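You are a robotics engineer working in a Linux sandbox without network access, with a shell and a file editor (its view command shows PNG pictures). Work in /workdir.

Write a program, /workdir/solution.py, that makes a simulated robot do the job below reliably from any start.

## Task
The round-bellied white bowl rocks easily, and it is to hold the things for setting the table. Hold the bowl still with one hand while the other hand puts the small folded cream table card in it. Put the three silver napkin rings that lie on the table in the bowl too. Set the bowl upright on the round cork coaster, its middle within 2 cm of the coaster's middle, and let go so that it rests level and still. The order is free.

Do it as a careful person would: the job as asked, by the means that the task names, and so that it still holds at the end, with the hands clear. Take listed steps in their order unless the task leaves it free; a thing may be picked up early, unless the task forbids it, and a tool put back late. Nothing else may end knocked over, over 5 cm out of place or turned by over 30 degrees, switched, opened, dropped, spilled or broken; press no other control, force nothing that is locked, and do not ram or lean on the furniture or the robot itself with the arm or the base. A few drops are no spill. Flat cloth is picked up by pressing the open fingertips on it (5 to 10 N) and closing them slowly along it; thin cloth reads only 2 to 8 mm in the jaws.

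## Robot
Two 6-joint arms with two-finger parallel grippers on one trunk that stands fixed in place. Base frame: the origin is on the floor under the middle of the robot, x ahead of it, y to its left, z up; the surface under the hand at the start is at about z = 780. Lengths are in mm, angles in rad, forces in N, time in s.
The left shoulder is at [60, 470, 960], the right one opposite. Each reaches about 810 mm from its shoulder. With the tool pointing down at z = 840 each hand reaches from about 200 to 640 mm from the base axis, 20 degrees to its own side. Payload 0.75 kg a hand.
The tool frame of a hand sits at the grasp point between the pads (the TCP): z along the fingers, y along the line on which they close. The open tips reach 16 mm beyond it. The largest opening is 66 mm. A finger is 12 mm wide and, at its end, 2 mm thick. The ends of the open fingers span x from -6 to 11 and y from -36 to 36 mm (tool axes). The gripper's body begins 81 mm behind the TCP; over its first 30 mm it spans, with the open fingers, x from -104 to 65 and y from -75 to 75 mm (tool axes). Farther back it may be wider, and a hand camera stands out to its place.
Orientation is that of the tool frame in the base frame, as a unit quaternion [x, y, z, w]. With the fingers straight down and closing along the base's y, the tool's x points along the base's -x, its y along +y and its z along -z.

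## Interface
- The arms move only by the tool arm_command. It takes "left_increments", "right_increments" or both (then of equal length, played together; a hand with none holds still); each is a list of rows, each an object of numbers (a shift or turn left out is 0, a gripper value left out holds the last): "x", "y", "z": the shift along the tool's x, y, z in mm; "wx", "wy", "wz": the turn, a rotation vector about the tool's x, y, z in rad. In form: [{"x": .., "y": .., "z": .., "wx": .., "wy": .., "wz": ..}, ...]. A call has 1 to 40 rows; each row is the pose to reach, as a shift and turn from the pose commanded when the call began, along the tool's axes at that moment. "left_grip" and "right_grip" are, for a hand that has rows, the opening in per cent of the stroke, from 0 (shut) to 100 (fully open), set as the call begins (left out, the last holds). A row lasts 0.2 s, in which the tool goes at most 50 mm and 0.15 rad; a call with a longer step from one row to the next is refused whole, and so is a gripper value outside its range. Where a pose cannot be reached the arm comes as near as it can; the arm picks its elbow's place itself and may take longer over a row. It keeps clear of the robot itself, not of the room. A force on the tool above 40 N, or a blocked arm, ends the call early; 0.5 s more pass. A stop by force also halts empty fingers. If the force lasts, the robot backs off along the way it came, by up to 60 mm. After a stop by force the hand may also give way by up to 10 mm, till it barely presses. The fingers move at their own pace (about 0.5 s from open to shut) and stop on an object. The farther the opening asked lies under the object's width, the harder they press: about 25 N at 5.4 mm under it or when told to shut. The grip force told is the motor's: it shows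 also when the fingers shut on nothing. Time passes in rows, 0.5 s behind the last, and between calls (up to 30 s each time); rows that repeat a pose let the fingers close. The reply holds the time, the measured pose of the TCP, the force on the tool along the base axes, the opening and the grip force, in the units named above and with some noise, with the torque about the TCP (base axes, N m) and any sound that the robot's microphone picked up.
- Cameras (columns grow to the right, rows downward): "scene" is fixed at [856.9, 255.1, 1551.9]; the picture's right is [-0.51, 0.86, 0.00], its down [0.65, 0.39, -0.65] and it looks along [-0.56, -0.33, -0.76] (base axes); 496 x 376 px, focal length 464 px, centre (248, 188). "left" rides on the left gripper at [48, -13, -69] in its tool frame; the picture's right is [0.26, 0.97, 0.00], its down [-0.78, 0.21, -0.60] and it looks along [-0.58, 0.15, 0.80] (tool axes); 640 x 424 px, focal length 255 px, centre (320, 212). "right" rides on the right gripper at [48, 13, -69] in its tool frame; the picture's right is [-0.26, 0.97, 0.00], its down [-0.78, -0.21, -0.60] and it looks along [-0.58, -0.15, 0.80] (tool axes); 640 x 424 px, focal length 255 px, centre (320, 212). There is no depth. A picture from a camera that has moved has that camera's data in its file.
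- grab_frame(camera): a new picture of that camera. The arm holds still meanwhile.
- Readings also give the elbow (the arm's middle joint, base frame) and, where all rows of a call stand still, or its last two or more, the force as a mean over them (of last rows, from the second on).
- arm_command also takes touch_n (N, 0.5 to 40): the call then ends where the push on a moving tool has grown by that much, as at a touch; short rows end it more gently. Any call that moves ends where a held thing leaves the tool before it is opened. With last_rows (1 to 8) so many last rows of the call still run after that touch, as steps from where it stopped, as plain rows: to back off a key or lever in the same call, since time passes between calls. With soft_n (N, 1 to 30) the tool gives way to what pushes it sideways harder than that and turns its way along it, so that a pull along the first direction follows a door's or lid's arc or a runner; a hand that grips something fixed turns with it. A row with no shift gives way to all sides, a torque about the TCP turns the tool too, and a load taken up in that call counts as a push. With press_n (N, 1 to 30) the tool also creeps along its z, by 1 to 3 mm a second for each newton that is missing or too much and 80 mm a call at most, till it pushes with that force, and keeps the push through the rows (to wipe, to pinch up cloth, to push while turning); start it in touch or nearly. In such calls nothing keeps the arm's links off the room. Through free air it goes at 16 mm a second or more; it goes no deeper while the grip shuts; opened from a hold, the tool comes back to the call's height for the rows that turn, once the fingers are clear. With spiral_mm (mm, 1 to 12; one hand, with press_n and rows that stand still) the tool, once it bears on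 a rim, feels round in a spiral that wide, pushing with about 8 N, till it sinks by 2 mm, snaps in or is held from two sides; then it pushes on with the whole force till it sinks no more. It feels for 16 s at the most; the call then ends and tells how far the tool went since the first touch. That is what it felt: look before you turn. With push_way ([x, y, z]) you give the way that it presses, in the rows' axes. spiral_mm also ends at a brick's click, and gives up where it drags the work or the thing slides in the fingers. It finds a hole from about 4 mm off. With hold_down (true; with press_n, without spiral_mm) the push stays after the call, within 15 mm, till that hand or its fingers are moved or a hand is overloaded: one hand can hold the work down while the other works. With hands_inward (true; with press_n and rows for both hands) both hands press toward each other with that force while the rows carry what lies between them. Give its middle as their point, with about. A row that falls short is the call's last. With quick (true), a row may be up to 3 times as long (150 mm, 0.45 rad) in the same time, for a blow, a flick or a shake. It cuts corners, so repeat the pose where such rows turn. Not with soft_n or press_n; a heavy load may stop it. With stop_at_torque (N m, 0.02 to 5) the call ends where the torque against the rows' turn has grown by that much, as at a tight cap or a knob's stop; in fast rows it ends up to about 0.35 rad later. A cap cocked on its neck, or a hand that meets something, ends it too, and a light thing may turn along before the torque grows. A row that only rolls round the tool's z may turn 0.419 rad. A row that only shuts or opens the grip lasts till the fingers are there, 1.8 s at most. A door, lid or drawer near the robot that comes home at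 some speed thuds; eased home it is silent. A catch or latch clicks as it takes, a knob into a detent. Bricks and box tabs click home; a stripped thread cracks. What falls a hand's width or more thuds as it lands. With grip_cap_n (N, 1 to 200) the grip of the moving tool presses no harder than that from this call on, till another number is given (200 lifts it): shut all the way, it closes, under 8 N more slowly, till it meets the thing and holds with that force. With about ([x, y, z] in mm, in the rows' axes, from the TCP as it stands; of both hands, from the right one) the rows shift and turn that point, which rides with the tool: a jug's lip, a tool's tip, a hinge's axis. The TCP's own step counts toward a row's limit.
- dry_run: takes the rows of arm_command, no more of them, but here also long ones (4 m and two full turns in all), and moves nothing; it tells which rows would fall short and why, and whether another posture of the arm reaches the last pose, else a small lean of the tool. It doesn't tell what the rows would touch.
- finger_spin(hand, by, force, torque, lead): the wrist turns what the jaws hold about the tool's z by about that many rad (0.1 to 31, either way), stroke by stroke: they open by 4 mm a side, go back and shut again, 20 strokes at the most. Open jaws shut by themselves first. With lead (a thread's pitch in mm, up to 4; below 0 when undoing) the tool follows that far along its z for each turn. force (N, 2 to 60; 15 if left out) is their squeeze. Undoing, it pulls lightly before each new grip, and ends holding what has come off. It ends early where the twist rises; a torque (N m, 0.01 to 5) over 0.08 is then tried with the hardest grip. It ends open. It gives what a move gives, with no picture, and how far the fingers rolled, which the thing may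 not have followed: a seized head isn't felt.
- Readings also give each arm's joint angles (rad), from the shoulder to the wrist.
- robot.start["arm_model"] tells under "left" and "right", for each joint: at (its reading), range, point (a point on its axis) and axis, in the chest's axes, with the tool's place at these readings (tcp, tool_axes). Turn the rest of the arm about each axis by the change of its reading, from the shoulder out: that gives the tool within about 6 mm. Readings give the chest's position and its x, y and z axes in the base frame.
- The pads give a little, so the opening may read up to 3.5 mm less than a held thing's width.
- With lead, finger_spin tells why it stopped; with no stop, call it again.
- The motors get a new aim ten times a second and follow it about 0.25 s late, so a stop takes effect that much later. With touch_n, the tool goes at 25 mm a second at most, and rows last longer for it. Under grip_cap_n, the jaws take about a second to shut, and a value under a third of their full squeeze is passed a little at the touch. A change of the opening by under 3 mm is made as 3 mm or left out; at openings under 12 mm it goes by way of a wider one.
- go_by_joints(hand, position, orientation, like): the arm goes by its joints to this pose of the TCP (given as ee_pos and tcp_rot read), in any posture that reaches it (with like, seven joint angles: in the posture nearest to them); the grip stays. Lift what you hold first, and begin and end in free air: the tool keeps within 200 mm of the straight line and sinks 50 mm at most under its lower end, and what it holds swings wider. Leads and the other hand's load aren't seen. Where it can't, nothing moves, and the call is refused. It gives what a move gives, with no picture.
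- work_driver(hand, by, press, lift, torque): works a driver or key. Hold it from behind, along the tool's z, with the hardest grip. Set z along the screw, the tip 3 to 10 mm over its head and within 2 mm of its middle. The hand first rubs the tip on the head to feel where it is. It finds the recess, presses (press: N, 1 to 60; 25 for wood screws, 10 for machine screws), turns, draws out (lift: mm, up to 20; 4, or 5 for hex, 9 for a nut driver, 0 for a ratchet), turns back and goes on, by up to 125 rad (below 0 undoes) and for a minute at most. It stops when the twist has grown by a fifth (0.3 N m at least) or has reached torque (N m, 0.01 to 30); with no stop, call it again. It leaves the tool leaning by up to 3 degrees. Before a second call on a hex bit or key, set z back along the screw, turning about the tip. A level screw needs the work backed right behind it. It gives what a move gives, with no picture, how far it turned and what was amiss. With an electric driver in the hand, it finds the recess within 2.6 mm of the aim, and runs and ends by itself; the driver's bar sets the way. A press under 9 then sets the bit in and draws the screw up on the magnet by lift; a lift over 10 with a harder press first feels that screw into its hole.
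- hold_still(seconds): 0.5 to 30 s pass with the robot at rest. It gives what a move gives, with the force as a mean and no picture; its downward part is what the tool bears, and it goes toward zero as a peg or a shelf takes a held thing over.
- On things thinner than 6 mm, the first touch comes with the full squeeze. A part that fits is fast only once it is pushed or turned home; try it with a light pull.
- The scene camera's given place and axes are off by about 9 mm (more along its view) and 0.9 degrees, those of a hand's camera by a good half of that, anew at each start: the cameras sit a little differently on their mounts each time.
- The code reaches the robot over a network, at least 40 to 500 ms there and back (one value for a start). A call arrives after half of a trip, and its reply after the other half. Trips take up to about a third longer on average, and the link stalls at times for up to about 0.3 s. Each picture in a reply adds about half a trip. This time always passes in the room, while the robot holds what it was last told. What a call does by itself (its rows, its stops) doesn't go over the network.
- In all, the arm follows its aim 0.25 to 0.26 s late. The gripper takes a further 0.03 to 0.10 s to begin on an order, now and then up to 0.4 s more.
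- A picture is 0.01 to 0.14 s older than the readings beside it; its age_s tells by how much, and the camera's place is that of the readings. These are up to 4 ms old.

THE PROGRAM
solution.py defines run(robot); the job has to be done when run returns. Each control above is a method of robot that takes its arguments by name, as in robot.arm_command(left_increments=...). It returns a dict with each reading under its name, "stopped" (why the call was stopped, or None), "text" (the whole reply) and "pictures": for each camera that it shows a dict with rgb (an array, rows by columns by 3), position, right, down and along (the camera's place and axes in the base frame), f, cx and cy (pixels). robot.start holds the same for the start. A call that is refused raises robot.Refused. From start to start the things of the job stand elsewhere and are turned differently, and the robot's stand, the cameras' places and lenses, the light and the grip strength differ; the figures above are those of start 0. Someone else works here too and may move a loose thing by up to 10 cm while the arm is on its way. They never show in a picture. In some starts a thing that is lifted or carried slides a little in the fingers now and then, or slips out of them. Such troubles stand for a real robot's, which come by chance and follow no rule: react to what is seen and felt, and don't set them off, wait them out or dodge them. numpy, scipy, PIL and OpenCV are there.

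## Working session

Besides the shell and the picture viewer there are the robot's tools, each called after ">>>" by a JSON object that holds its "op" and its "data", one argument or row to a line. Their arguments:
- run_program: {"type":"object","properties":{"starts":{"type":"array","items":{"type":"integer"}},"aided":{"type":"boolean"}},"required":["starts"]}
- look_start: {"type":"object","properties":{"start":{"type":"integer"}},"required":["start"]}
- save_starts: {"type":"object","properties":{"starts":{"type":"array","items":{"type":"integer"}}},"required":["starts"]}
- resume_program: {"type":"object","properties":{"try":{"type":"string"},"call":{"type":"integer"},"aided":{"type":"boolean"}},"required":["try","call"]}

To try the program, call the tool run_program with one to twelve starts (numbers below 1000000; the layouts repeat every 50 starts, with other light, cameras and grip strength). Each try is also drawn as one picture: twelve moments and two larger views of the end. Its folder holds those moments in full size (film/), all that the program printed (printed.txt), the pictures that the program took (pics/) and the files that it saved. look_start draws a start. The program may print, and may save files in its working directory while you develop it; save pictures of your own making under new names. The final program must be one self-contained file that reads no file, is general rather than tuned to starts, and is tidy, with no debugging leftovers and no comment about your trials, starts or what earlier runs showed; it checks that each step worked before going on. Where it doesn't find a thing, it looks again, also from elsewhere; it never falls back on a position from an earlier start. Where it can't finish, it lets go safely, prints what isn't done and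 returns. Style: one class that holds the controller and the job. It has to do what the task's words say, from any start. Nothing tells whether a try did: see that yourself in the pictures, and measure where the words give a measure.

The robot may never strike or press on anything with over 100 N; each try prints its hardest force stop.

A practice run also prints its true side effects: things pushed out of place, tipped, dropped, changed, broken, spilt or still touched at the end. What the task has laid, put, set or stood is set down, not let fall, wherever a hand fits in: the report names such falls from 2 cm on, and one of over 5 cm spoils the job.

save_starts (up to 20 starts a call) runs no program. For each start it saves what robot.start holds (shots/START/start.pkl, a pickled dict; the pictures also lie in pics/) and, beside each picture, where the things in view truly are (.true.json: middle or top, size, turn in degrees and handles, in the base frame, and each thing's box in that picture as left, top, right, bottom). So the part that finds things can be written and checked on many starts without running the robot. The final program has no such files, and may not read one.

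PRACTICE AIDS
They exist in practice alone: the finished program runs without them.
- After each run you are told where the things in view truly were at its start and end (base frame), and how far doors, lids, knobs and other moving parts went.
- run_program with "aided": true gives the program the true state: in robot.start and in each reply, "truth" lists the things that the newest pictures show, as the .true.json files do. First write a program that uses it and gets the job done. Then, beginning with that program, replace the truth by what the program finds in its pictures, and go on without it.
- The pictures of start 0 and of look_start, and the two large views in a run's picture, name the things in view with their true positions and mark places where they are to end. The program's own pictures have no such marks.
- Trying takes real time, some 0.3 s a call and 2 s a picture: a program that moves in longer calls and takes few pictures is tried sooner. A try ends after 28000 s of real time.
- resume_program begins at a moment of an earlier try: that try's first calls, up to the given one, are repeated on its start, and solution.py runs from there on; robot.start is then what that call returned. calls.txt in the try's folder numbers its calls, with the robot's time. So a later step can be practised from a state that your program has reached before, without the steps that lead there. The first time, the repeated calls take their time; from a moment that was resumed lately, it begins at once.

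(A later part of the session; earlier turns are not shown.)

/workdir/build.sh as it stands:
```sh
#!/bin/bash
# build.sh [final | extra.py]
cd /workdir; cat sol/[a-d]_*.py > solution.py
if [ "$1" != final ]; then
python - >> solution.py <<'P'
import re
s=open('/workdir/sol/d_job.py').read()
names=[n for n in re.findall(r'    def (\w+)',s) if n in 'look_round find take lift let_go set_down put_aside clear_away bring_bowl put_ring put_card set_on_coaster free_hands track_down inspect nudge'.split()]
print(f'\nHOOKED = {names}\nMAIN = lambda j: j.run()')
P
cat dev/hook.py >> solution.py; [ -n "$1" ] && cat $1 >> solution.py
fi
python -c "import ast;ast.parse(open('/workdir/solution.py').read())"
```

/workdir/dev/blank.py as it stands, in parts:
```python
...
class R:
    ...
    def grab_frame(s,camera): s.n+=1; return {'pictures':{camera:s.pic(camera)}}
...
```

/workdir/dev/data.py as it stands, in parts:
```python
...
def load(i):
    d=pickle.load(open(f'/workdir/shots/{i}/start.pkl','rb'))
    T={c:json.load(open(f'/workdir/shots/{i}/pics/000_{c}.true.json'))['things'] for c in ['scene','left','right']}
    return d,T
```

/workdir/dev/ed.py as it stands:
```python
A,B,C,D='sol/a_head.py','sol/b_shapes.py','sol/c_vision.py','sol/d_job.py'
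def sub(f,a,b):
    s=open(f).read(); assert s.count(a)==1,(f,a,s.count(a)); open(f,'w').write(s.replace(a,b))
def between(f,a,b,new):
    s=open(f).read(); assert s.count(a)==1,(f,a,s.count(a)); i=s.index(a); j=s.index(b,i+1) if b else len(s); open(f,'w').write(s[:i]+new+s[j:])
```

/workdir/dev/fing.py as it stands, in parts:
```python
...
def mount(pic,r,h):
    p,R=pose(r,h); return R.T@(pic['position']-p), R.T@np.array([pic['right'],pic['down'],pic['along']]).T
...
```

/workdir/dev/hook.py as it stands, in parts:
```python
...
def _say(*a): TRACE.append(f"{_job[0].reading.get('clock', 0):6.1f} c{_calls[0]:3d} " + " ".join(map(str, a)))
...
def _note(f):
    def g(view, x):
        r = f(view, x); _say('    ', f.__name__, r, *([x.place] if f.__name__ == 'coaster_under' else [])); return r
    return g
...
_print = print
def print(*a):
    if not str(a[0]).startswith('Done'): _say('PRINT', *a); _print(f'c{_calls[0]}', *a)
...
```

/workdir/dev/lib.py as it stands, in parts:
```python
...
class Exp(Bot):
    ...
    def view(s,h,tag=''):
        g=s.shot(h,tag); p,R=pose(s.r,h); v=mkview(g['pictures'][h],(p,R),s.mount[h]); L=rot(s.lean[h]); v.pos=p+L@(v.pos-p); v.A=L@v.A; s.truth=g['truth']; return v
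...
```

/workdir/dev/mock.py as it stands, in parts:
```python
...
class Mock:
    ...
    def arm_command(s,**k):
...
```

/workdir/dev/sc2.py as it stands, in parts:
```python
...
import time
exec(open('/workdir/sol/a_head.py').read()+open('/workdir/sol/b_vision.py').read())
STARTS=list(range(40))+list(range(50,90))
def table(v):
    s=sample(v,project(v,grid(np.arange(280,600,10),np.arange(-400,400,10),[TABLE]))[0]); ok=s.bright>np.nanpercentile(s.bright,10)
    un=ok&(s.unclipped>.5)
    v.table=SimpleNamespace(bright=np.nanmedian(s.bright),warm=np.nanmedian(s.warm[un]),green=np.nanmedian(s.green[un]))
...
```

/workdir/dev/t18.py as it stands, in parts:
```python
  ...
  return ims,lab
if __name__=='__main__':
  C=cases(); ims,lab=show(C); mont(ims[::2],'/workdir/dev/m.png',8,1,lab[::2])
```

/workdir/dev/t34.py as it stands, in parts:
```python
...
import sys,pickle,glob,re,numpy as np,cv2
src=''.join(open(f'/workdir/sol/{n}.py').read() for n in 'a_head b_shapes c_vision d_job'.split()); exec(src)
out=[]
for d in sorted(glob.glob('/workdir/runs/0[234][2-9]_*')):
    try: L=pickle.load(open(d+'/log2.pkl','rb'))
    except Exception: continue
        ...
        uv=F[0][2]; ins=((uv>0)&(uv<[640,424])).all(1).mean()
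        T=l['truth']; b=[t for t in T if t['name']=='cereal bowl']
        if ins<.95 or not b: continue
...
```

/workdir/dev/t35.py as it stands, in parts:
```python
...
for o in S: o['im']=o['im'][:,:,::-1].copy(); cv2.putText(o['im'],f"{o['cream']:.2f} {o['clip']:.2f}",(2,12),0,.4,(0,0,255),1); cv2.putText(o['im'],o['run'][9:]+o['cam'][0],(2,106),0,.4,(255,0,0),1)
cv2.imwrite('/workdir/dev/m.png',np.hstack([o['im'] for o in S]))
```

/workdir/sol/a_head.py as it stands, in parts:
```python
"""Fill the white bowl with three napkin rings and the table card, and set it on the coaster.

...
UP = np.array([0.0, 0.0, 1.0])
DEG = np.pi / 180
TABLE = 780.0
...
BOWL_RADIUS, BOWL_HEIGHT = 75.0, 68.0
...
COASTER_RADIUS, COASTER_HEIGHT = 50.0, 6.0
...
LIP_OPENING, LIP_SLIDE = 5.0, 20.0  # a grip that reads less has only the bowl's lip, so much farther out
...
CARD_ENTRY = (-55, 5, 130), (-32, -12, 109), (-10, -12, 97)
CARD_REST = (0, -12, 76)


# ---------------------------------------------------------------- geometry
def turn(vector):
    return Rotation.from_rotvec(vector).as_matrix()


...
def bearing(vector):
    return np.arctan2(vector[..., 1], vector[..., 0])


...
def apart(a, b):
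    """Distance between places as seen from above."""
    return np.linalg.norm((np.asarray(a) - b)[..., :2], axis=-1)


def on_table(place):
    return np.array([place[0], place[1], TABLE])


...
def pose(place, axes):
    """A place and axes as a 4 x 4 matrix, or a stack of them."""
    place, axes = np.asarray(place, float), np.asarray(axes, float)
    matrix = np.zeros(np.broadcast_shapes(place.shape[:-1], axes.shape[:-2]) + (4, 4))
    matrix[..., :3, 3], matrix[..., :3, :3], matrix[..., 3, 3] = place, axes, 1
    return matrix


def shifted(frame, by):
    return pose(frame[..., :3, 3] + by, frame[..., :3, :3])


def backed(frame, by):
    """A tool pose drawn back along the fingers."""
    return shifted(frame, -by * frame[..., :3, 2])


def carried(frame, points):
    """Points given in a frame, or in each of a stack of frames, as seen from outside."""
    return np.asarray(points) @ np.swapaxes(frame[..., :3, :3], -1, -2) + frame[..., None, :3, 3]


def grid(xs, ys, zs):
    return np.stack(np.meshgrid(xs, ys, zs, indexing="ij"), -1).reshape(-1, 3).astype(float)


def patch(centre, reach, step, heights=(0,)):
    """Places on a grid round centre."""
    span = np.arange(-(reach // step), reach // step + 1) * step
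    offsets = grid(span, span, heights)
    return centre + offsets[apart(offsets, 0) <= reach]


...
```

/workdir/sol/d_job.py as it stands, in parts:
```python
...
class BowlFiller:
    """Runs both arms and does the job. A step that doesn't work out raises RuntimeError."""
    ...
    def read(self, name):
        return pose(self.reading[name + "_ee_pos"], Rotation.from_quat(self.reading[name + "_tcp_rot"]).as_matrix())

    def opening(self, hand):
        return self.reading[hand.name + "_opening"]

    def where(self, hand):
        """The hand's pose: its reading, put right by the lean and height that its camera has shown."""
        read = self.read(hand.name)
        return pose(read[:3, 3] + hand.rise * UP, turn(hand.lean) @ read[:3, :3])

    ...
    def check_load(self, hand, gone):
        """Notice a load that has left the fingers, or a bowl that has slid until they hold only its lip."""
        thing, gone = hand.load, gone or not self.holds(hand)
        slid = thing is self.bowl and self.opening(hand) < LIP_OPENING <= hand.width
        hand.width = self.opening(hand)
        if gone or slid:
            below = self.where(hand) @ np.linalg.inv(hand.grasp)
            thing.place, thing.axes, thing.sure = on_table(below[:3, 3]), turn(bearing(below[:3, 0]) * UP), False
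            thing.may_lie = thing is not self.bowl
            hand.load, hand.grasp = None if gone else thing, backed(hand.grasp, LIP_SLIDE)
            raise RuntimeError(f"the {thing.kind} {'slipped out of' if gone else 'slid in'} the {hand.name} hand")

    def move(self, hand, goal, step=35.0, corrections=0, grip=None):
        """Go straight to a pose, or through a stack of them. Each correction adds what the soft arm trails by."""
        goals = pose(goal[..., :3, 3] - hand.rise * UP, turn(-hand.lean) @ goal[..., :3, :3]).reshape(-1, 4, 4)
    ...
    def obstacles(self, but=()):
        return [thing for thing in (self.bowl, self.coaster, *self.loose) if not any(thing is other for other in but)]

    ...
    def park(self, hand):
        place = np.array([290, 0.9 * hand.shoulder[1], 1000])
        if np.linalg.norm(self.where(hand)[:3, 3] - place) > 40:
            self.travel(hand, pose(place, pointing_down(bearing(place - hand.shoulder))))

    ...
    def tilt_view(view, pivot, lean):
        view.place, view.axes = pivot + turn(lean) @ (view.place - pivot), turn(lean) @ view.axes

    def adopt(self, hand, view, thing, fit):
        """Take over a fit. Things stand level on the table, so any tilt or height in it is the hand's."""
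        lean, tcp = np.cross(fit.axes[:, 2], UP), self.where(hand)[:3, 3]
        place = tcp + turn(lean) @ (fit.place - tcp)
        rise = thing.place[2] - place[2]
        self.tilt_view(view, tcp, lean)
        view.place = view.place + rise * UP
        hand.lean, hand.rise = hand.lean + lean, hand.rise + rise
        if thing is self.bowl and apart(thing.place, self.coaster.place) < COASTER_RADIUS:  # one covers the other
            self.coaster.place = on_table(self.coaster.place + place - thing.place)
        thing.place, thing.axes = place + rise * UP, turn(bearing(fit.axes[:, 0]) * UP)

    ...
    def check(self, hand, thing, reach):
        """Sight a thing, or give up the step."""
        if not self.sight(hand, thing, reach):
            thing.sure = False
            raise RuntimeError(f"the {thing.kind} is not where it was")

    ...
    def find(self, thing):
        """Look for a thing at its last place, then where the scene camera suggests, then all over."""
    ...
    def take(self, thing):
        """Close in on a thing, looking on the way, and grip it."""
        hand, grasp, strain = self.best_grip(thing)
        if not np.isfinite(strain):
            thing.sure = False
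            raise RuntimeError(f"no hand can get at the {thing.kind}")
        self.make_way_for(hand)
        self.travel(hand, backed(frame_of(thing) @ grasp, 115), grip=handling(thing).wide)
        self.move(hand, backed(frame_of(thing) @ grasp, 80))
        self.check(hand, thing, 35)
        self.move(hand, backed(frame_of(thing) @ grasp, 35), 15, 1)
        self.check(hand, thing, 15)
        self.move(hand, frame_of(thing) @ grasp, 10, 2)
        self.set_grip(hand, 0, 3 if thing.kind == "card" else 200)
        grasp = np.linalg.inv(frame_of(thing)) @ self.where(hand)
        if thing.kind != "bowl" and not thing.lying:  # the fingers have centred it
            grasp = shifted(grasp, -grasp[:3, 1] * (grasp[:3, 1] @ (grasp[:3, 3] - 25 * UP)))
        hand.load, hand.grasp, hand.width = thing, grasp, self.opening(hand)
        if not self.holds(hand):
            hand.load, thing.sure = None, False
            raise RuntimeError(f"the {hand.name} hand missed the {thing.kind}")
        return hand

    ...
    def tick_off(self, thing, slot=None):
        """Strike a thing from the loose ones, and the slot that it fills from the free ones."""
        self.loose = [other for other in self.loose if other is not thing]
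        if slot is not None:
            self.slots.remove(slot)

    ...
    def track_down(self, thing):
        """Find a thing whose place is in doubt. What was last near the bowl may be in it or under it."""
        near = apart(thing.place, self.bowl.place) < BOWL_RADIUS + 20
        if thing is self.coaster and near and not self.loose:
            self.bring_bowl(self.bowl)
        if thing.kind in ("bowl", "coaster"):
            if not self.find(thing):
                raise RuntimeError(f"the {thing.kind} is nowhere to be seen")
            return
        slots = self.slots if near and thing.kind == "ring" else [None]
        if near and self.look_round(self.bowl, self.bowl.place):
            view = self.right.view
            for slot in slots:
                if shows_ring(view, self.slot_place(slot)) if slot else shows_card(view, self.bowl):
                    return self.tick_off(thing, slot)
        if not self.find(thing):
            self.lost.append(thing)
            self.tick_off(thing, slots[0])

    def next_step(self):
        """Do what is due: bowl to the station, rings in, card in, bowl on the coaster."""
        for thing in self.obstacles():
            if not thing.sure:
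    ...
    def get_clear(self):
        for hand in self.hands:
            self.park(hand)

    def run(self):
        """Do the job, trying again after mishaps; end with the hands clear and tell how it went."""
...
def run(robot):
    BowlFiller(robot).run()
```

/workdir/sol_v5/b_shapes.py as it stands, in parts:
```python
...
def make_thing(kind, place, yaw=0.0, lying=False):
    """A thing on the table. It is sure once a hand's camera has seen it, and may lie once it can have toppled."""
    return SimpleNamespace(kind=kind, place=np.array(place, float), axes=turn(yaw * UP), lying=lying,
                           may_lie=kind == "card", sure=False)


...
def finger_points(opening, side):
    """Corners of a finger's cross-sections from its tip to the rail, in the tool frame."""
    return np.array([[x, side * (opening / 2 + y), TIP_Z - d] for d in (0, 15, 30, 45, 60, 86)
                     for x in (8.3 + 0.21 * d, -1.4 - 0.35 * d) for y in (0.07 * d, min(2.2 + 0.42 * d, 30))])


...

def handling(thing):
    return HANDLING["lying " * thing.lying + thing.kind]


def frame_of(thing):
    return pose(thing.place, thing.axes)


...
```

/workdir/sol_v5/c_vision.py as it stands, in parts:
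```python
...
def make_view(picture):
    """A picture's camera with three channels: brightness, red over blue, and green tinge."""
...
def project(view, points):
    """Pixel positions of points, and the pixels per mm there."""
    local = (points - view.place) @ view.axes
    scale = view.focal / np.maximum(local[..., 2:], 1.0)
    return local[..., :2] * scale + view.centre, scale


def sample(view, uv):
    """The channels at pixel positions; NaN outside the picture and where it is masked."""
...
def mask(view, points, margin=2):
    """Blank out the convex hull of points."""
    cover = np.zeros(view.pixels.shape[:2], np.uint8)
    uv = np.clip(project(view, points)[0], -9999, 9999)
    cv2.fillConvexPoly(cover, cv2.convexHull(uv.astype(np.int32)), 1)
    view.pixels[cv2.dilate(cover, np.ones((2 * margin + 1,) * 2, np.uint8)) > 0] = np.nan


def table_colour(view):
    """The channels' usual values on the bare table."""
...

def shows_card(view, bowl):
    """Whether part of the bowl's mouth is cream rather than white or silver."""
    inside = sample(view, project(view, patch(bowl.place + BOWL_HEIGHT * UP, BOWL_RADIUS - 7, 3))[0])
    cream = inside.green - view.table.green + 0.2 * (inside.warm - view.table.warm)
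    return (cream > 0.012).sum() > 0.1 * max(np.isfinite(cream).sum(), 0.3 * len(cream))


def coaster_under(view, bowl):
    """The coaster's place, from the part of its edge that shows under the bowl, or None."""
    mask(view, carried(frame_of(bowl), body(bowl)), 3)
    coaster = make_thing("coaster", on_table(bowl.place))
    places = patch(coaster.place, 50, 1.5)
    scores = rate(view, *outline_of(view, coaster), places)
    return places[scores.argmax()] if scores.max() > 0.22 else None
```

```bash
cd /workdir; for r in 04[7-9]; do echo $r $(ls -d runs/${r}_* | wc -l) $(grep -l "card slipped" runs/${r}_*/printed.txt | wc -l) $(grep -l "ring slipped" runs/${r}_*/printed.txt | wc -l) $(grep -l "bowl sli" runs/${r}_*/printed.txt | wc -l); done; grep -c slipped runs/049*/printed.txt
```

```text
04[7-9] 25 9 0 4
runs/049_start152/printed.txt:0
runs/049_start153/printed.txt:0
runs/049_start154/printed.txt:0
runs/049_start155/printed.txt:0
runs/049_start156/printed.txt:0
runs/049_start157/printed.txt:1
runs/049_start158/printed.txt:1
runs/049_start159/printed.txt:1
runs/049_start160/printed.txt:2
runs/049_start161/printed.txt:0
runs/049_start162/printed.txt:1
runs/049_start163/printed.txt:0
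```

```bash
cd /workdir; for d in runs/04[7-9]_*; do if grep -q "card slipped" $d/printed.txt; then echo "== $d"; grep -B7 "PRINT Mishap: the card slipped" $d/trace.txt | grep -E "cmd|lift" | cut -c1-110; fi; done
```

```text
== runs/047_start137
 195.2 c133       cmd l 5 [318. 217. 854.] o 22.6 F [ -0.  -1. -11.]
 196.8 c134       cmd l 15 [472. 134. 928.] o 22.6 F [-23.   9.   0.]
 200.4 c136       cmd l 5 [474.  92. 920.] o 22.6 F [-27.  13.  -0.]
 202.3 c138       cmd l 14 [375. -11. 891.] o 22.6 F [-20.  17.   2.]
 205.9 c139       cmd l 4 [376. -23. 868.] o 13.8 F [-2.  2.  0.] stopped in row 4 (left hand): the held thing
== runs/047_start139
 244.4 c146       cmd l 5 [378. 141. 860.] o 45.6 F [-10.  11.   2.]
 246.7 c148       cmd l 5 [388. 130. 824.] o 45.6 F [-8. 10.  3.]
 248.9 c149       cmd l 5 [389. 129. 824.] o 22.0 F [-9. 11.  2.]
 252.7 c149 lift left
 252.7 c150       cmd l 5 [386. 132. 849.] o 22.4 F [ 2. -2. -8.]
 255.1 c151       cmd l 14 [405. 125. 880.] o 3.8 F [ 8. -6.  1.] stopped in row 4 (left hand): the held thing
 298.2 c175       cmd l 5 [374. 146. 861.] o 46.0 F [-7.  9.  3.]
 300.7 c177       cmd l 5 [382. 136. 826.] o 46.0 F [-9. 11.  4.]
 302.9 c178       cmd l 5 [384. 134. 827.] o 20.5 F [-5.  6.  5.]
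 306.8 c178 lift left
 306.8 c179       cmd l 5 [380. 138. 850.] o 20.1 F [-0.  1. -9.]
 308.5 c180       cmd l 14 [413. 125. 892.] o 0.0 F [ 5. -4.  1.] stopped in row 6 (left hand): the held thing
 353.3 c204       cmd l 5 [369. 160. 856.] o 46.0 F [-10.   9.   3.]
 355.6 c206       cmd l 5 [373. 149. 824.] o 46.0 F [-10.  10.   4.]
 357.8 c207       cmd l 5 [375. 147. 825.] o 20.9 F [-6.  5.  3.]
 361.8 c207 lift left
 361.8 c208       cmd l 5 [371. 151. 848.] o 20.9 F [ -1.   2. -10.]
 363.7 c209       cmd l 12 [459. 112. 927.] o 0.0 F [-5.  2. -0.] stopped in row 12 (left hand): the held thin
== runs/047_start150
 182.3 c118       cmd l 5 [386. 137. 858.] o 45.9 F [-8.  9.  3.]
 184.4 c120       cmd l 5 [394. 126. 827.] o 45.9 F [-7.  9.  5.]
 186.6 c121       cmd l 5 [395. 123. 827.] o 19.4 F [-4.  3.  4.]
 190.2 c121 lift left
 190.2 c122       cmd l 5 [391. 127. 848.] o 19.4 F [  0.   1. -10.]
 191.9 c123       cmd l 15 [433. 129. 898.] o 0.0 F [-8.  5. -2.] stopped in row 8 (left hand): the held thing
== runs/048_start125
 209.9 c130       cmd l 5 [402. 122. 862.] o 46.6 F [-9.  8.  3.]
 212.0 c132       cmd l 5 [411. 112. 828.] o 46.6 F [-9. 10.  4.]
 214.0 c133       cmd l 5 [412. 110. 828.] o 19.0 F [-3.  2.  4.]
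 217.8 c133 lift left
 217.8 c134       cmd l 5 [409. 112. 850.] o 19.2 F [ -1.   0. -10.]
 219.5 c135       cmd l 14 [471. 135. 928.] o 0.0 F [-1.  0. -0.] stopped in row 13 (left hand): the held thin
== runs/049_start157
 269.0 c167       cmd l 5 [440.  98. 837.] o 19.5 F [-1.  1. -9.]
 270.7 c168       cmd l 15 [472. 134. 921.] o 19.5 F [-26.  10.  -0.]
 274.4 c170       cmd l 4 [448. 122. 907.] o 19.5 F [ 26. -11.  -4.]
 276.3 c172       cmd l 14 [345.  22. 896.] o 19.5 F [-13.  13.   3.]
 280.1 c173       cmd l 4 [352.   8. 874.] o 11.3 F [ 3. -3. -1.] stopped in row 4 (left hand): the held thing
== runs/049_start158
 233.8 c157 lift left
 233.8 c158       cmd l 3 [392. 150. 828.] o 19.3 F [10. -9. -8.]
 235.0 c159       cmd l 15 [470. 142. 904.] o 19.3 F [-23.   9.   1.]
 238.6 c161       cmd l 4 [459. 112. 899.] o 19.3 F [-12.   7.   3.]
 240.1 c163       cmd l 14 [354.  47. 883.] o 2.8 F [ 8. -8. -2.] stopped in row 11 (left hand): the held thin
== runs/049_start159
 217.2 c130       cmd l 5 [371. 165. 857.] o 46.2 F [-7. 10.  4.]
 219.3 c132       cmd l 5 [381. 157. 824.] o 46.2 F [-8.  9.  4.]
 221.3 c133       cmd l 5 [381. 155. 824.] o 18.9 F [-5.  5.  4.]
 225.1 c133 lift left
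 225.1 c134       cmd l 5 [379. 157. 850.] o 3.1 F [-1.  1. -0.] stopped in row 5 (left hand): the held thing 
== runs/049_start160
 186.4 c122       cmd l 5 [421. 157. 850.] o 45.9 F [-10.  11.   3.]
 188.3 c124       cmd l 4 [434. 161. 824.] o 45.9 F [-12.  11.   4.]
 189.9 c125       cmd l 5 [436. 160. 824.] o 22.4 F [-4.  3.  4.]
 193.6 c125 lift left
 193.6 c126       cmd l 5 [434. 164. 842.] o 22.1 F [-1.  1. -9.]
 195.2 c127       cmd l 26 [471. 135. 926.] o 0.0 F [-1. -0. -0.] stopped in row 26 (left hand): the held thin
 243.5 c154       cmd l 2 [403. 131. 822.] o 45.9 F [-7.  7.  4.]
 244.5 c155       cmd l 5 [404. 130. 822.] o 22.8 F [-7.  5.  3.]
 248.0 c155 lift left
 248.0 c156       cmd l 5 [400. 135. 844.] o 22.8 F [-2. -0. -9.]
 249.6 c157       cmd l 15 [469. 137. 926.] o 22.8 F [-25.  10.  -0.]
 253.3 c159       cmd l 4 [452. 125. 904.] o 0.0 F [ 9. -4. -0.] stopped in row 4 (left hand): the held thing 
== runs/049_start162
 187.4 c122       cmd l 5 [478. 170. 821.] o 46.5 F [-13.   7.   3.]
 189.2 c123       cmd l 2 [482. 170. 824.] o 46.5 F [-12.   8.   1.]
 190.1 c124       cmd l 5 [483. 170. 824.] o 23.1 F [-9.  6.  2.]
 193.6 c124 lift left
 193.6 c125       cmd l 5 [478. 172. 843.] o 23.0 F [-1.  1. -9.]
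 195.2 c126       cmd l 16 [478. 154. 892.] o 0.0 F [ 4. -2.  1.] stopped in row 7 (left hand): the held thing
```

```bash
cd /workdir
cat > dev/t40.py <<'E'
# views of the bowl by an empty hand: (view, bowl place) rebuilt from logs
import sys,pickle,glob,re,numpy as np,cv2
src=''.join(open(f'/workdir/sol/{n}.py').read() for n in 'a_head b_shapes c_vision d_job'.split()); exec(src)
def rebuild(l):
    n=l['cam']; h=l['hands'][n]; r=l['r']
    p={**l['pic'],'rgb':cv2.imdecode(l['pic']['rgb'],1)}; v=make_view(p)
    tool=pose(r[n+'_ee_pos'],Rotation.from_quat(r[n+'_tcp_rot']).as_matrix())
    v.place=v.place+v.axes@h.mount[0]; v.axes=v.axes@h.mount[1]
    for s in(-1,1): mask(v,carried(tool,finger_points(r[n+'_opening'],s)))
    v.place=v.place+h.rise*UP
    BowlFiller.tilt_view(v,tool[:3,3]+h.rise*UP,h.lean); v.table=table_colour(v); v.rgb=p['rgb']
    return v
def views(pat):
  for d in sorted(glob.glob('/workdir/runs/'+pat)):
    try: L=pickle.load(open(d+'/log2.pkl','rb'))
    except Exception: continue
    for i,l in enumerate(L):
        if l['cam']=='scene' or not l.get('truth') or 'hands' not in l: continue
        F=[f for f in l['fits'] if f[0]=='bowl' and f[1]>.62 and len(f[2])]
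        if not F or l['hands'][l['cam']].load is not None: continue
        T=l['truth']; b=[t for t in T if t['name']=='cereal bowl']
        if not b: continue
        v=rebuild(l); uv=F[0][2]
        rays=np.c_[(uv-v.centre)/v.focal,np.ones(len(uv))]@v.axes.T
        P=v.place+rays*((847-v.place[2])/rays[:,2])[:,None]
        bowl=make_thing('bowl',on_table(P.mean(0)))
        c=[t for t in T if t['name']=='table card' and apart(t['centre'],b[0]['centre'])<90]
        rings=sum(t['name']=='napkin ring' and apart(t['centre'],b[0]['centre'])<60 for t in T)
        yield SimpleNamespace(run=d.split('/')[-1],i=i,cam=l['cam'],view=v,bowl=bowl,rings=rings,card=c[0] if c else None,off=np.array(c[0]['centre'])-b[0]['centre'] if c else None,inside=((uv>0)&(uv<[640,424])).all(1).mean())
if __name__=='__main__':
    ims=[]
    for o in views(sys.argv[1]):
        if o.card is None: continue
        g=grid(np.arange(-120,120,2),np.arange(-120,120,2),[73])+o.bowl.place
        uv=project(o.view,g)[0]; px=sample(o.view,uv); cream=px.green-o.view.table.green+.2*(px.warm-o.view.table.warm)
        im=cv2.remap(o.view.rgb,uv.astype(np.float32).reshape(120,120,2),None,1)[:,:,::-1].copy()
        m=np.dstack([(cream>t).reshape(120,120)*255 for t in(.012,.024,.036)]).astype(np.uint8)
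        cv2.putText(im,f"{o.run[9:]}{o.cam[0]}{o.i} {apart(o.off,0):.0f}",(2,12),0,.4,(0,0,255),1)
        ims.append(np.vstack([im,m]))
    ims=ims[:48]; ims+=[ims[0]*0]*(-len(ims)%12)
    cv2.imwrite('/workdir/dev/m.png',np.vstack([np.hstack(ims[i:i+12]) for i in range(0,len(ims),12)]))
E
python dev/t40.py '049_start15[2-9]'
```

```text
(no output)
```

View /workdir/dev/m.png

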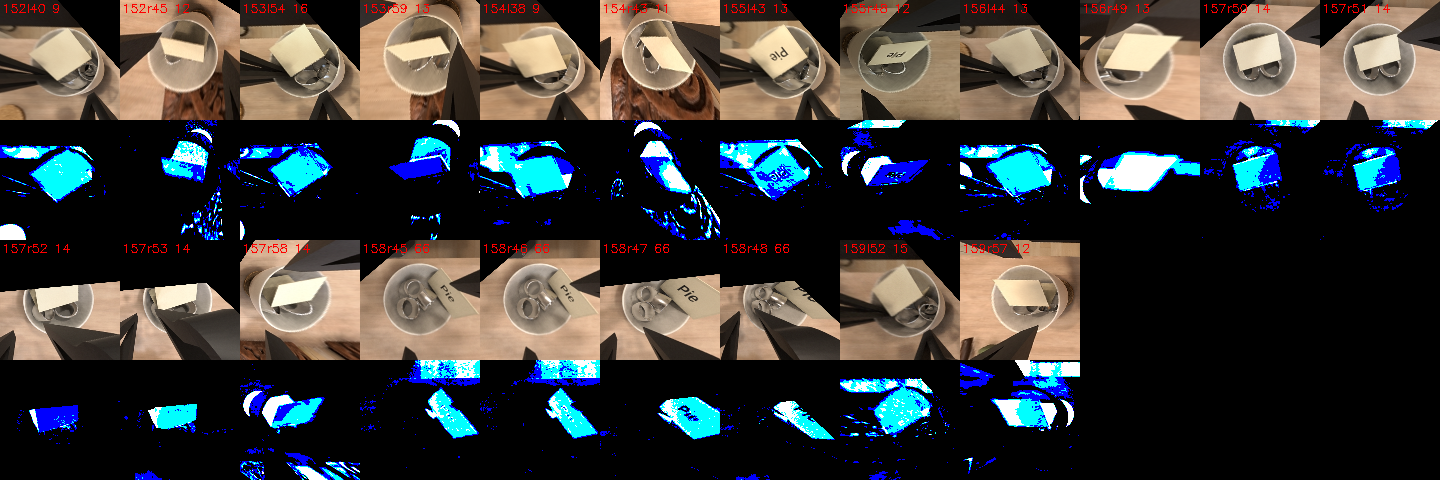

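```bash
cd /workdir; cat > dev/t41.py <<'E'
import sys; sys.path.insert(0,'/workdir/dev')
from t40 import *
out=[]
for o in views('0[34][1-9]_*'):
    if o.rings<2 and o.card is None: continue
    if o.inside<.7: continue
    v=o.view; places=patch(o.bowl.place+BOWL_HEIGHT*UP,BOWL_RADIUS+45,3); px=sample(v,project(v,places)[0])
    cream=px.green-v.table.green+.2*(px.warm-v.table.warm)
    steep=np.degrees(np.arctan2(apart(v.place,o.bowl.place),v.place[2]-848))
    out.append(dict(run=o.run,i=o.i,cam=o.cam,off=o.off,yaw=o.card and o.card['yaw'],tilt=o.card and o.card['tilt'],cream=cream,steep=steep,bright=px.bright-v.table.bright,dist=np.linalg.norm(v.place-o.bowl.place)))
pickle.dump(out,open('/tmp/cv.pkl','wb')); print(len(out))
E
python dev/t41.py 2>/dev/null; cat > dev/t42.py <<'E'
import pickle,numpy as np
exec(open('/workdir/sol/a_head.py').read())
O=pickle.load(open('/tmp/cv.pkl','rb')); P=patch(0*UP,BOWL_RADIUS+45,3); mouth=apart(P,0)<68
rows=[]
for o in O:
    c=o['cream']; part=mouth&(c>.012); share=part.sum()/max(np.isfinite(c[mouth]).sum(),.3*mouth.sum()); o['share']=share
    if share<.1: o['m']=None; continue
    o['m0']=P[part].mean(0)
    for _ in range(3): part=(c>.012)&(apart(P,P[part].mean(0))<55)
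    o['m']=P[part].mean(0); o['way']=np.degrees(bearing(np.linalg.eigh(np.cov(P[part,:2].T))[1][:,1]))
for name,f in (('top',lambda o:o['steep']<22),('left',lambda o:o['steep']>=22 and o['cam']=='left'),('right',lambda o:o['steep']>=22 and o['cam']=='right')):
    S=[o for o in O if f(o)]; Y=[o for o in S if o['off'] is not None]
    print(name,len(S),'with card',len(Y),'missed',[(o['run'],o['i'],round(o['share'],2)) for o in Y if o['m'] is None],'false',[(o['run'],o['i'],round(o['share'],2)) for o in S if o['off'] is None and o['m'] is not None])
    Y=sorted([o for o in Y if o['m'] is not None],key=lambda o:-apart(o['m'],0))
    for o in Y[:7]: print('  ',o['run'],o['i'],'true',round(apart(o['off'],0)),'mouth',round(apart(o['m0'],0)),'shift',round(apart(o['m'],0)),'err',round(apart(o['m'],o['off'])),'yaw err',round((o['way']-o['yaw']+90)%180-90),'tilt',o['tilt'])
    print('   mouth max',np.sort([round(apart(o['m0'],0)) for o in Y])[-8:])
E
python dev/t42.py
```

```text
403
top 75 with card 16 missed [] false []
   047_start137 44 true 11 mouth 25 shift 46 err 39 yaw err -78 tilt 88
   048_start125 69 true 10 mouth 15 shift 26 err 16 yaw err 11 tilt 89
   043_start130 45 true 13 mouth 21 shift 25 err 13 yaw err 12 tilt 85
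   043_start119 42 true 12 mouth 22 shift 23 err 12 yaw err 6 tilt 88
   049_start157 50 true 14 mouth 17 shift 23 err 9 yaw err 15 tilt 84
   039_start119 45 true 12 mouth 22 shift 23 err 10 yaw err 5 tilt 87
   049_start157 51 true 14 mouth 17 shift 23 err 9 yaw err 21 tilt 84
   mouth max [17 18 19 21 21 22 22 25]
left 136 with card 66 missed [] false []
   039_start117 42 true 9 mouth 10 shift 51 err 44 yaw err 65 tilt 82
   039_start115 45 true 13 mouth 17 shift 42 err 35 yaw err -81 tilt 86
   042_start113 45 true 11 mouth 14 shift 42 err 47 yaw err 86 tilt 75
   047_start135 42 true 17 mouth 22 shift 35 err 23 yaw err -70 tilt 74
   032_start69 44 true 13 mouth 30 shift 34 err 24 yaw err 10 tilt 96
   043_start132 51 true 9 mouth 26 shift 34 err 30 yaw err 13 tilt 83
   048_start151 41 true 18 mouth 21 shift 33 err 16 yaw err 0 tilt 75
   mouth max [26 26 26 27 27 28 30 30]
right 192 with card 105 missed [('033_start73', 52, np.float64(0.03)), ('035_start73', 65, np.float64(0.07)), ('036_start73', 52, np.float64(0.09)), ('047_start137', 78, np.float64(0.1))] false []
   043_start132 56 true 13 mouth 44 shift 65 err 55 yaw err -16 tilt 85
   039_start115 50 true 12 mouth 44 shift 64 err 60 yaw err -8 tilt 85
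   036_start66 51 true 17 mouth 43 shift 63 err 49 yaw err -3 tilt 81
   036_start60 60 true 9 mouth 46 shift 60 err 54 yaw err 20 tilt 100
   033_start52 54 true 13 mouth 44 shift 60 err 47 yaw err 66 tilt 87
   049_start158 45 true 66 mouth 46 shift 59 err 9 yaw err 14 tilt 30
   049_start158 46 true 66 mouth 46 shift 59 err 10 yaw err 14 tilt 30
   mouth max [42 43 44 44 44 46 46 46]
```

```bash
cd /workdir; python - <<'E'
exec(open('dev/ed.py').read())
between(C,'def shows_card(view, bowl):','def coaster_under','''def cream_round(view, place, radius):
    """The points round a place that look cream rather than white, silver or wooden; none if they are few."""
    places = patch(place, radius, 3)
    pixel = sample(view, project(view, places)[0])
    cream = pixel.green - view.table.green + 0.2 * (pixel.warm - view.table.warm)
    enough = (cream > 0.012).sum() > 0.1 * max(np.isfinite(cream).sum(), 0.3 * len(cream))
    return places[(cream > 0.012) & enough]


def shows_card(view, bowl, within=38):
    """Whether the card shows in the bowl's mouth, near enough to its middle."""
    points = cream_round(view, bowl.place + BOWL_HEIGHT * UP, BOWL_RADIUS - 7)
    return len(points) > 0 and apart(points.mean(0), bowl.place) < within


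def card_on_rim(view, bowl):
    """The place and axes of a card that hangs astride the bowl's rim, as seen from above, or None."""
    place = bowl.place + BOWL_HEIGHT * UP
    for radius in BOWL_RADIUS - 7, 55, 55:
        points = cream_round(view, place, radius)
        if not len(points):
            return None
        place = points.mean(0)
    lengthwise = np.linalg.eigh(np.cov(points.T))[1][:, -1]
    return on_table(place) + ASTRIDE * UP, turn(bearing(lengthwise) * UP)


''')
sub(A,'CARD_REST = (0, -12, 76)\n','CARD_REST = (0, -12, 76)\nASTRIDE = 48.0  # height of the foot of a card that has slipped onto the rim\n')
sub(D,'''        if thing is self.bowl and apart(thing.place, self.coaster.place) < COASTER_RADIUS:  # one covers the other
            self.coaster.place = on_table(self.coaster.place + place - thing.place)
''','''        for other in self.obstacles([thing]) if thing is self.bowl else ():
            if apart(other.place, thing.place) < COASTER_RADIUS or astride(other):  # it goes with the bowl
                other.place = other.place + (place - thing.place) * [1, 1, 0]
''')
sub(B,'def handling(thing):','''def astride(thing):
    """Whether a thing hangs on the bowl's rim."""
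    return thing.place[2] > TABLE + ASTRIDE / 2


def handling(thing):''')
sub(D,'''        self.check(hand, thing, 35)
        self.move(hand, backed(frame_of(thing) @ grasp, 35), 15, 1)
        self.check(hand, thing, 15)
''','''        landmark = self.bowl if astride(thing) else thing
        self.check(hand, landmark, 35)
        self.move(hand, backed(frame_of(thing) @ grasp, 35), 15, 1)
        self.check(hand, landmark, 15)
''')
sub(D,'''                    return self.tick_off(thing, slot)
        if not self.find(thing):
''','''                    return self.tick_off(thing, slot)
            perch = card_on_rim(view, self.bowl) if thing is self.card else None
            if perch is not None:
                (thing.place, thing.axes), thing.lying, thing.sure = perch, False, True
                return
        thing.place = on_table(thing.place)
        if not self.find(thing):
''')
sub(D,'''        near = apart(thing.place, self.bowl.place) < BOWL_RADIUS + 20
        if thing is self.coaster''','''        near = apart(thing.place, self.bowl.place) < BOWL_RADIUS + (60 if thing is self.card else 20)
        if thing is self.coaster''')
E
grep -n "shows_ring, shows_card" dev/hook.py; cat dev/mk_res.py; cat dev/x_slip.py
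```

```text
44:shows_ring, shows_card, coaster_under = map(_note, (shows_ring, shows_card, coaster_under))
# mk_res.py RUN IDX body.py : solution that restores the left/right hand state of picture IDX and runs body
import sys,pickle,subprocess,base64,re,numpy as np
run,idx,body=sys.argv[1:4]
L=pickle.load(open(f'/workdir/runs/{run}/log2.pkl','rb')); l=L[int(idx)]
line=[x for x in open(f'/workdir/runs/{run}/trace.txt') if f'#{idx} bowl' in x][0]; print(line.strip(),'call',l['call'])
blob=base64.b64encode(pickle.dumps((l['hands'],l['r']))).decode()
P=[float(x) for x in re.search(r'\[(.*?)\]',line).group(1).split()]
open('/tmp/extra.py','w').write(f'''
import base64
def restore(j):
    H,r=pickle.loads(base64.b64decode("{blob}")); j.reading=r
    for h in j.hands: vars(h).update(vars(H[h.name]))
    j.card,j.bowl=j.left.load,j.right.load; j.loose=[j.card]; j.slots=[]; j.coaster=make_thing('coaster',[450,-340,780])
    j.bowl.place=on_table({P})
BowlFiller.read0=BowlFiller.read
BowlFiller.read=lambda s,n: s.read0(n) if n+'_ee_pos' in s.reading else np.eye(4)
'''+open(body).read())
subprocess.run(['/workdir/build.sh','/tmp/extra.py'])
_S=SimpleNamespace(n=None,done=False)
def _cardtruth(j):
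    t=[t for t in j.robot.grab_frame(camera='scene')['truth'] if t['name']=='table card']
    return f"{np.array(t[0]['centre'])} y{t[0]['yaw']:.0f} t{t[0]['tilt']}" if t else 'unseen'
_pc=BowlFiller.put_card; _mv=BowlFiller.move
def _pc2(s):
    if not _S.done: _S.n=0
    return _pc(s)
def _mv2(s,hand,goal,*a,**k):
    _mv(s,hand,goal,*a,**k)
    if _S.n is not None and not _S.done and hand.load is s.card:
        d=apart(s.where(hand)[:3,3],s.bowl.place); rolled=abs(s.where(hand)[2,1])>.6
        _S.n+=rolled
        if _S.n==1+int(abs(s.robot.start['left_ee_pos'][2])*10)%DROPS:
            _S.done=True; r=[dict(x=0.)]*3
            s.robot.arm_command(left_increments=r,left_grip=70); s.reading=s.robot.arm_command(left_increments=r*3,left_grip=0)
            _print('dropped at',_S.n,s.where(hand)[:3,3],'->',_cardtruth(s),'bowl',s.bowl.place[:2])
BowlFiller.put_card=_pc2; BowlFiller.move=_mv2
DROPS=3
```

```bash
cd /workdir; python - <<'E'
exec(open('dev/ed.py').read())
sub(D,'''            hand.load, hand.grasp = None if gone else thing, backed(hand.grasp, LIP_SLIDE)
''','''            hand.load, hand.grasp = None if gone else thing, backed(hand.grasp, LIP_SLIDE)
            if gone and not self.loose:  # the full bowl has dropped, and the card on top may have jumped out
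                self.loose = [self.card]
                self.card.place, self.card.sure = thing.place, False
''')
s=open('dev/hook.py').read()
s=s.replace("def g(view, x):\n        r = f(view, x);","def g(view, x):\n        r = f(view, x);").replace("shows_ring, shows_card, coaster_under = map(_note, (shows_ring, shows_card, coaster_under))","shows_ring, shows_card, coaster_under, card_on_rim = map(_note, (shows_ring, shows_card, coaster_under, card_on_rim))").replace("_say('    ', f.__name__, r,","_say('    ', f.__name__, (r[0], bearing(r[1][:, 0]) // DEG) if isinstance(r, tuple) else r,")
open('dev/hook.py','w').write(s)
sub(C,'''def shows_card(view, bowl, within=38):
    """Whether the card shows in the bowl's mouth, near enough to its middle."""''','''def shows_card(view, bowl):
    """Whether the card shows well inside the bowl's mouth."""''')
sub(C,'apart(points.mean(0), bowl.place) < within','apart(points.mean(0), bowl.place) < BOWL_RADIUS / 2')
E
cat > dev/x_drop.py <<'E'
_S=SimpleNamespace(left=3,rng=None)
def _cardtruth(j):
    T=j.robot.grab_frame(camera='scene')['truth']
    t=[t for t in T if t['name']=='table card']; b=[t for t in T if t['name']=='cereal bowl']
    return f"{np.array(t[0]['centre'])} r{apart(t[0]['centre'],b[0]['centre']) if b else -1:.0f} y{t[0]['yaw']:.0f} t{t[0]['tilt']}" if t else 'unseen'
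_mv=BowlFiller.move
def _mv2(s,hand,goal,*a,**k):
    if _S.rng is None: _S.rng=np.random.default_rng(int(abs(s.robot.start['left_ee_pos'][2])*10))
    if _S.left and hand.load is s.card and goal.shape==(3,4,4) and not s.card.lying:
        _S.left-=1; f=_S.rng.uniform(.65,1.05); here=s.where(hand)
        _mv(s,hand,shifted(goal[0],(f-1)*(goal[0]-here)[:3,3]*[1,1,0]),16)
        r=[dict(x=0.)]*3
        s.robot.arm_command(left_increments=r,left_grip=50); s.reading=s.robot.arm_command(left_increments=r*3,left_grip=0)
        _print(f'drop f{f:.2f} ->',_cardtruth(s)); s.check_load(hand,True)
    _mv(s,hand,goal,*a,**k)
BowlFiller.move=_mv2
_ca=BowlFiller.clear_away
def _ca2(s,th):
    a=astride(th)
    if a: s.park(s.right); _print('astride est',th.place,bearing(th.axes[:,0])//DEG,'true',_cardtruth(s))
    _ca(s,th)
    if a: _print('  aside',_cardtruth(s))
BowlFiller.clear_away=_ca2
_soc=BowlFiller.set_on_coaster
def _soc2(s): s.get_clear(); _print('END',_cardtruth(s)); s.finished=True; raise RuntimeError('end')
BowlFiller.set_on_coaster=_soc2
E
./build.sh dev/x_drop.py; python dev/mock.py "range(2)" | tail -3
```

```text
0 [360. -20.] cL40> bR3 rL0 rL6 rL7 bR4 cL0 | 90 6 clear_aw 585 0.48 put_asid
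1 [360. -40.] bR4 rL2 rL0 rL21 bR4 cL9 | 80 23 put_card 589 0.62 inspect
```

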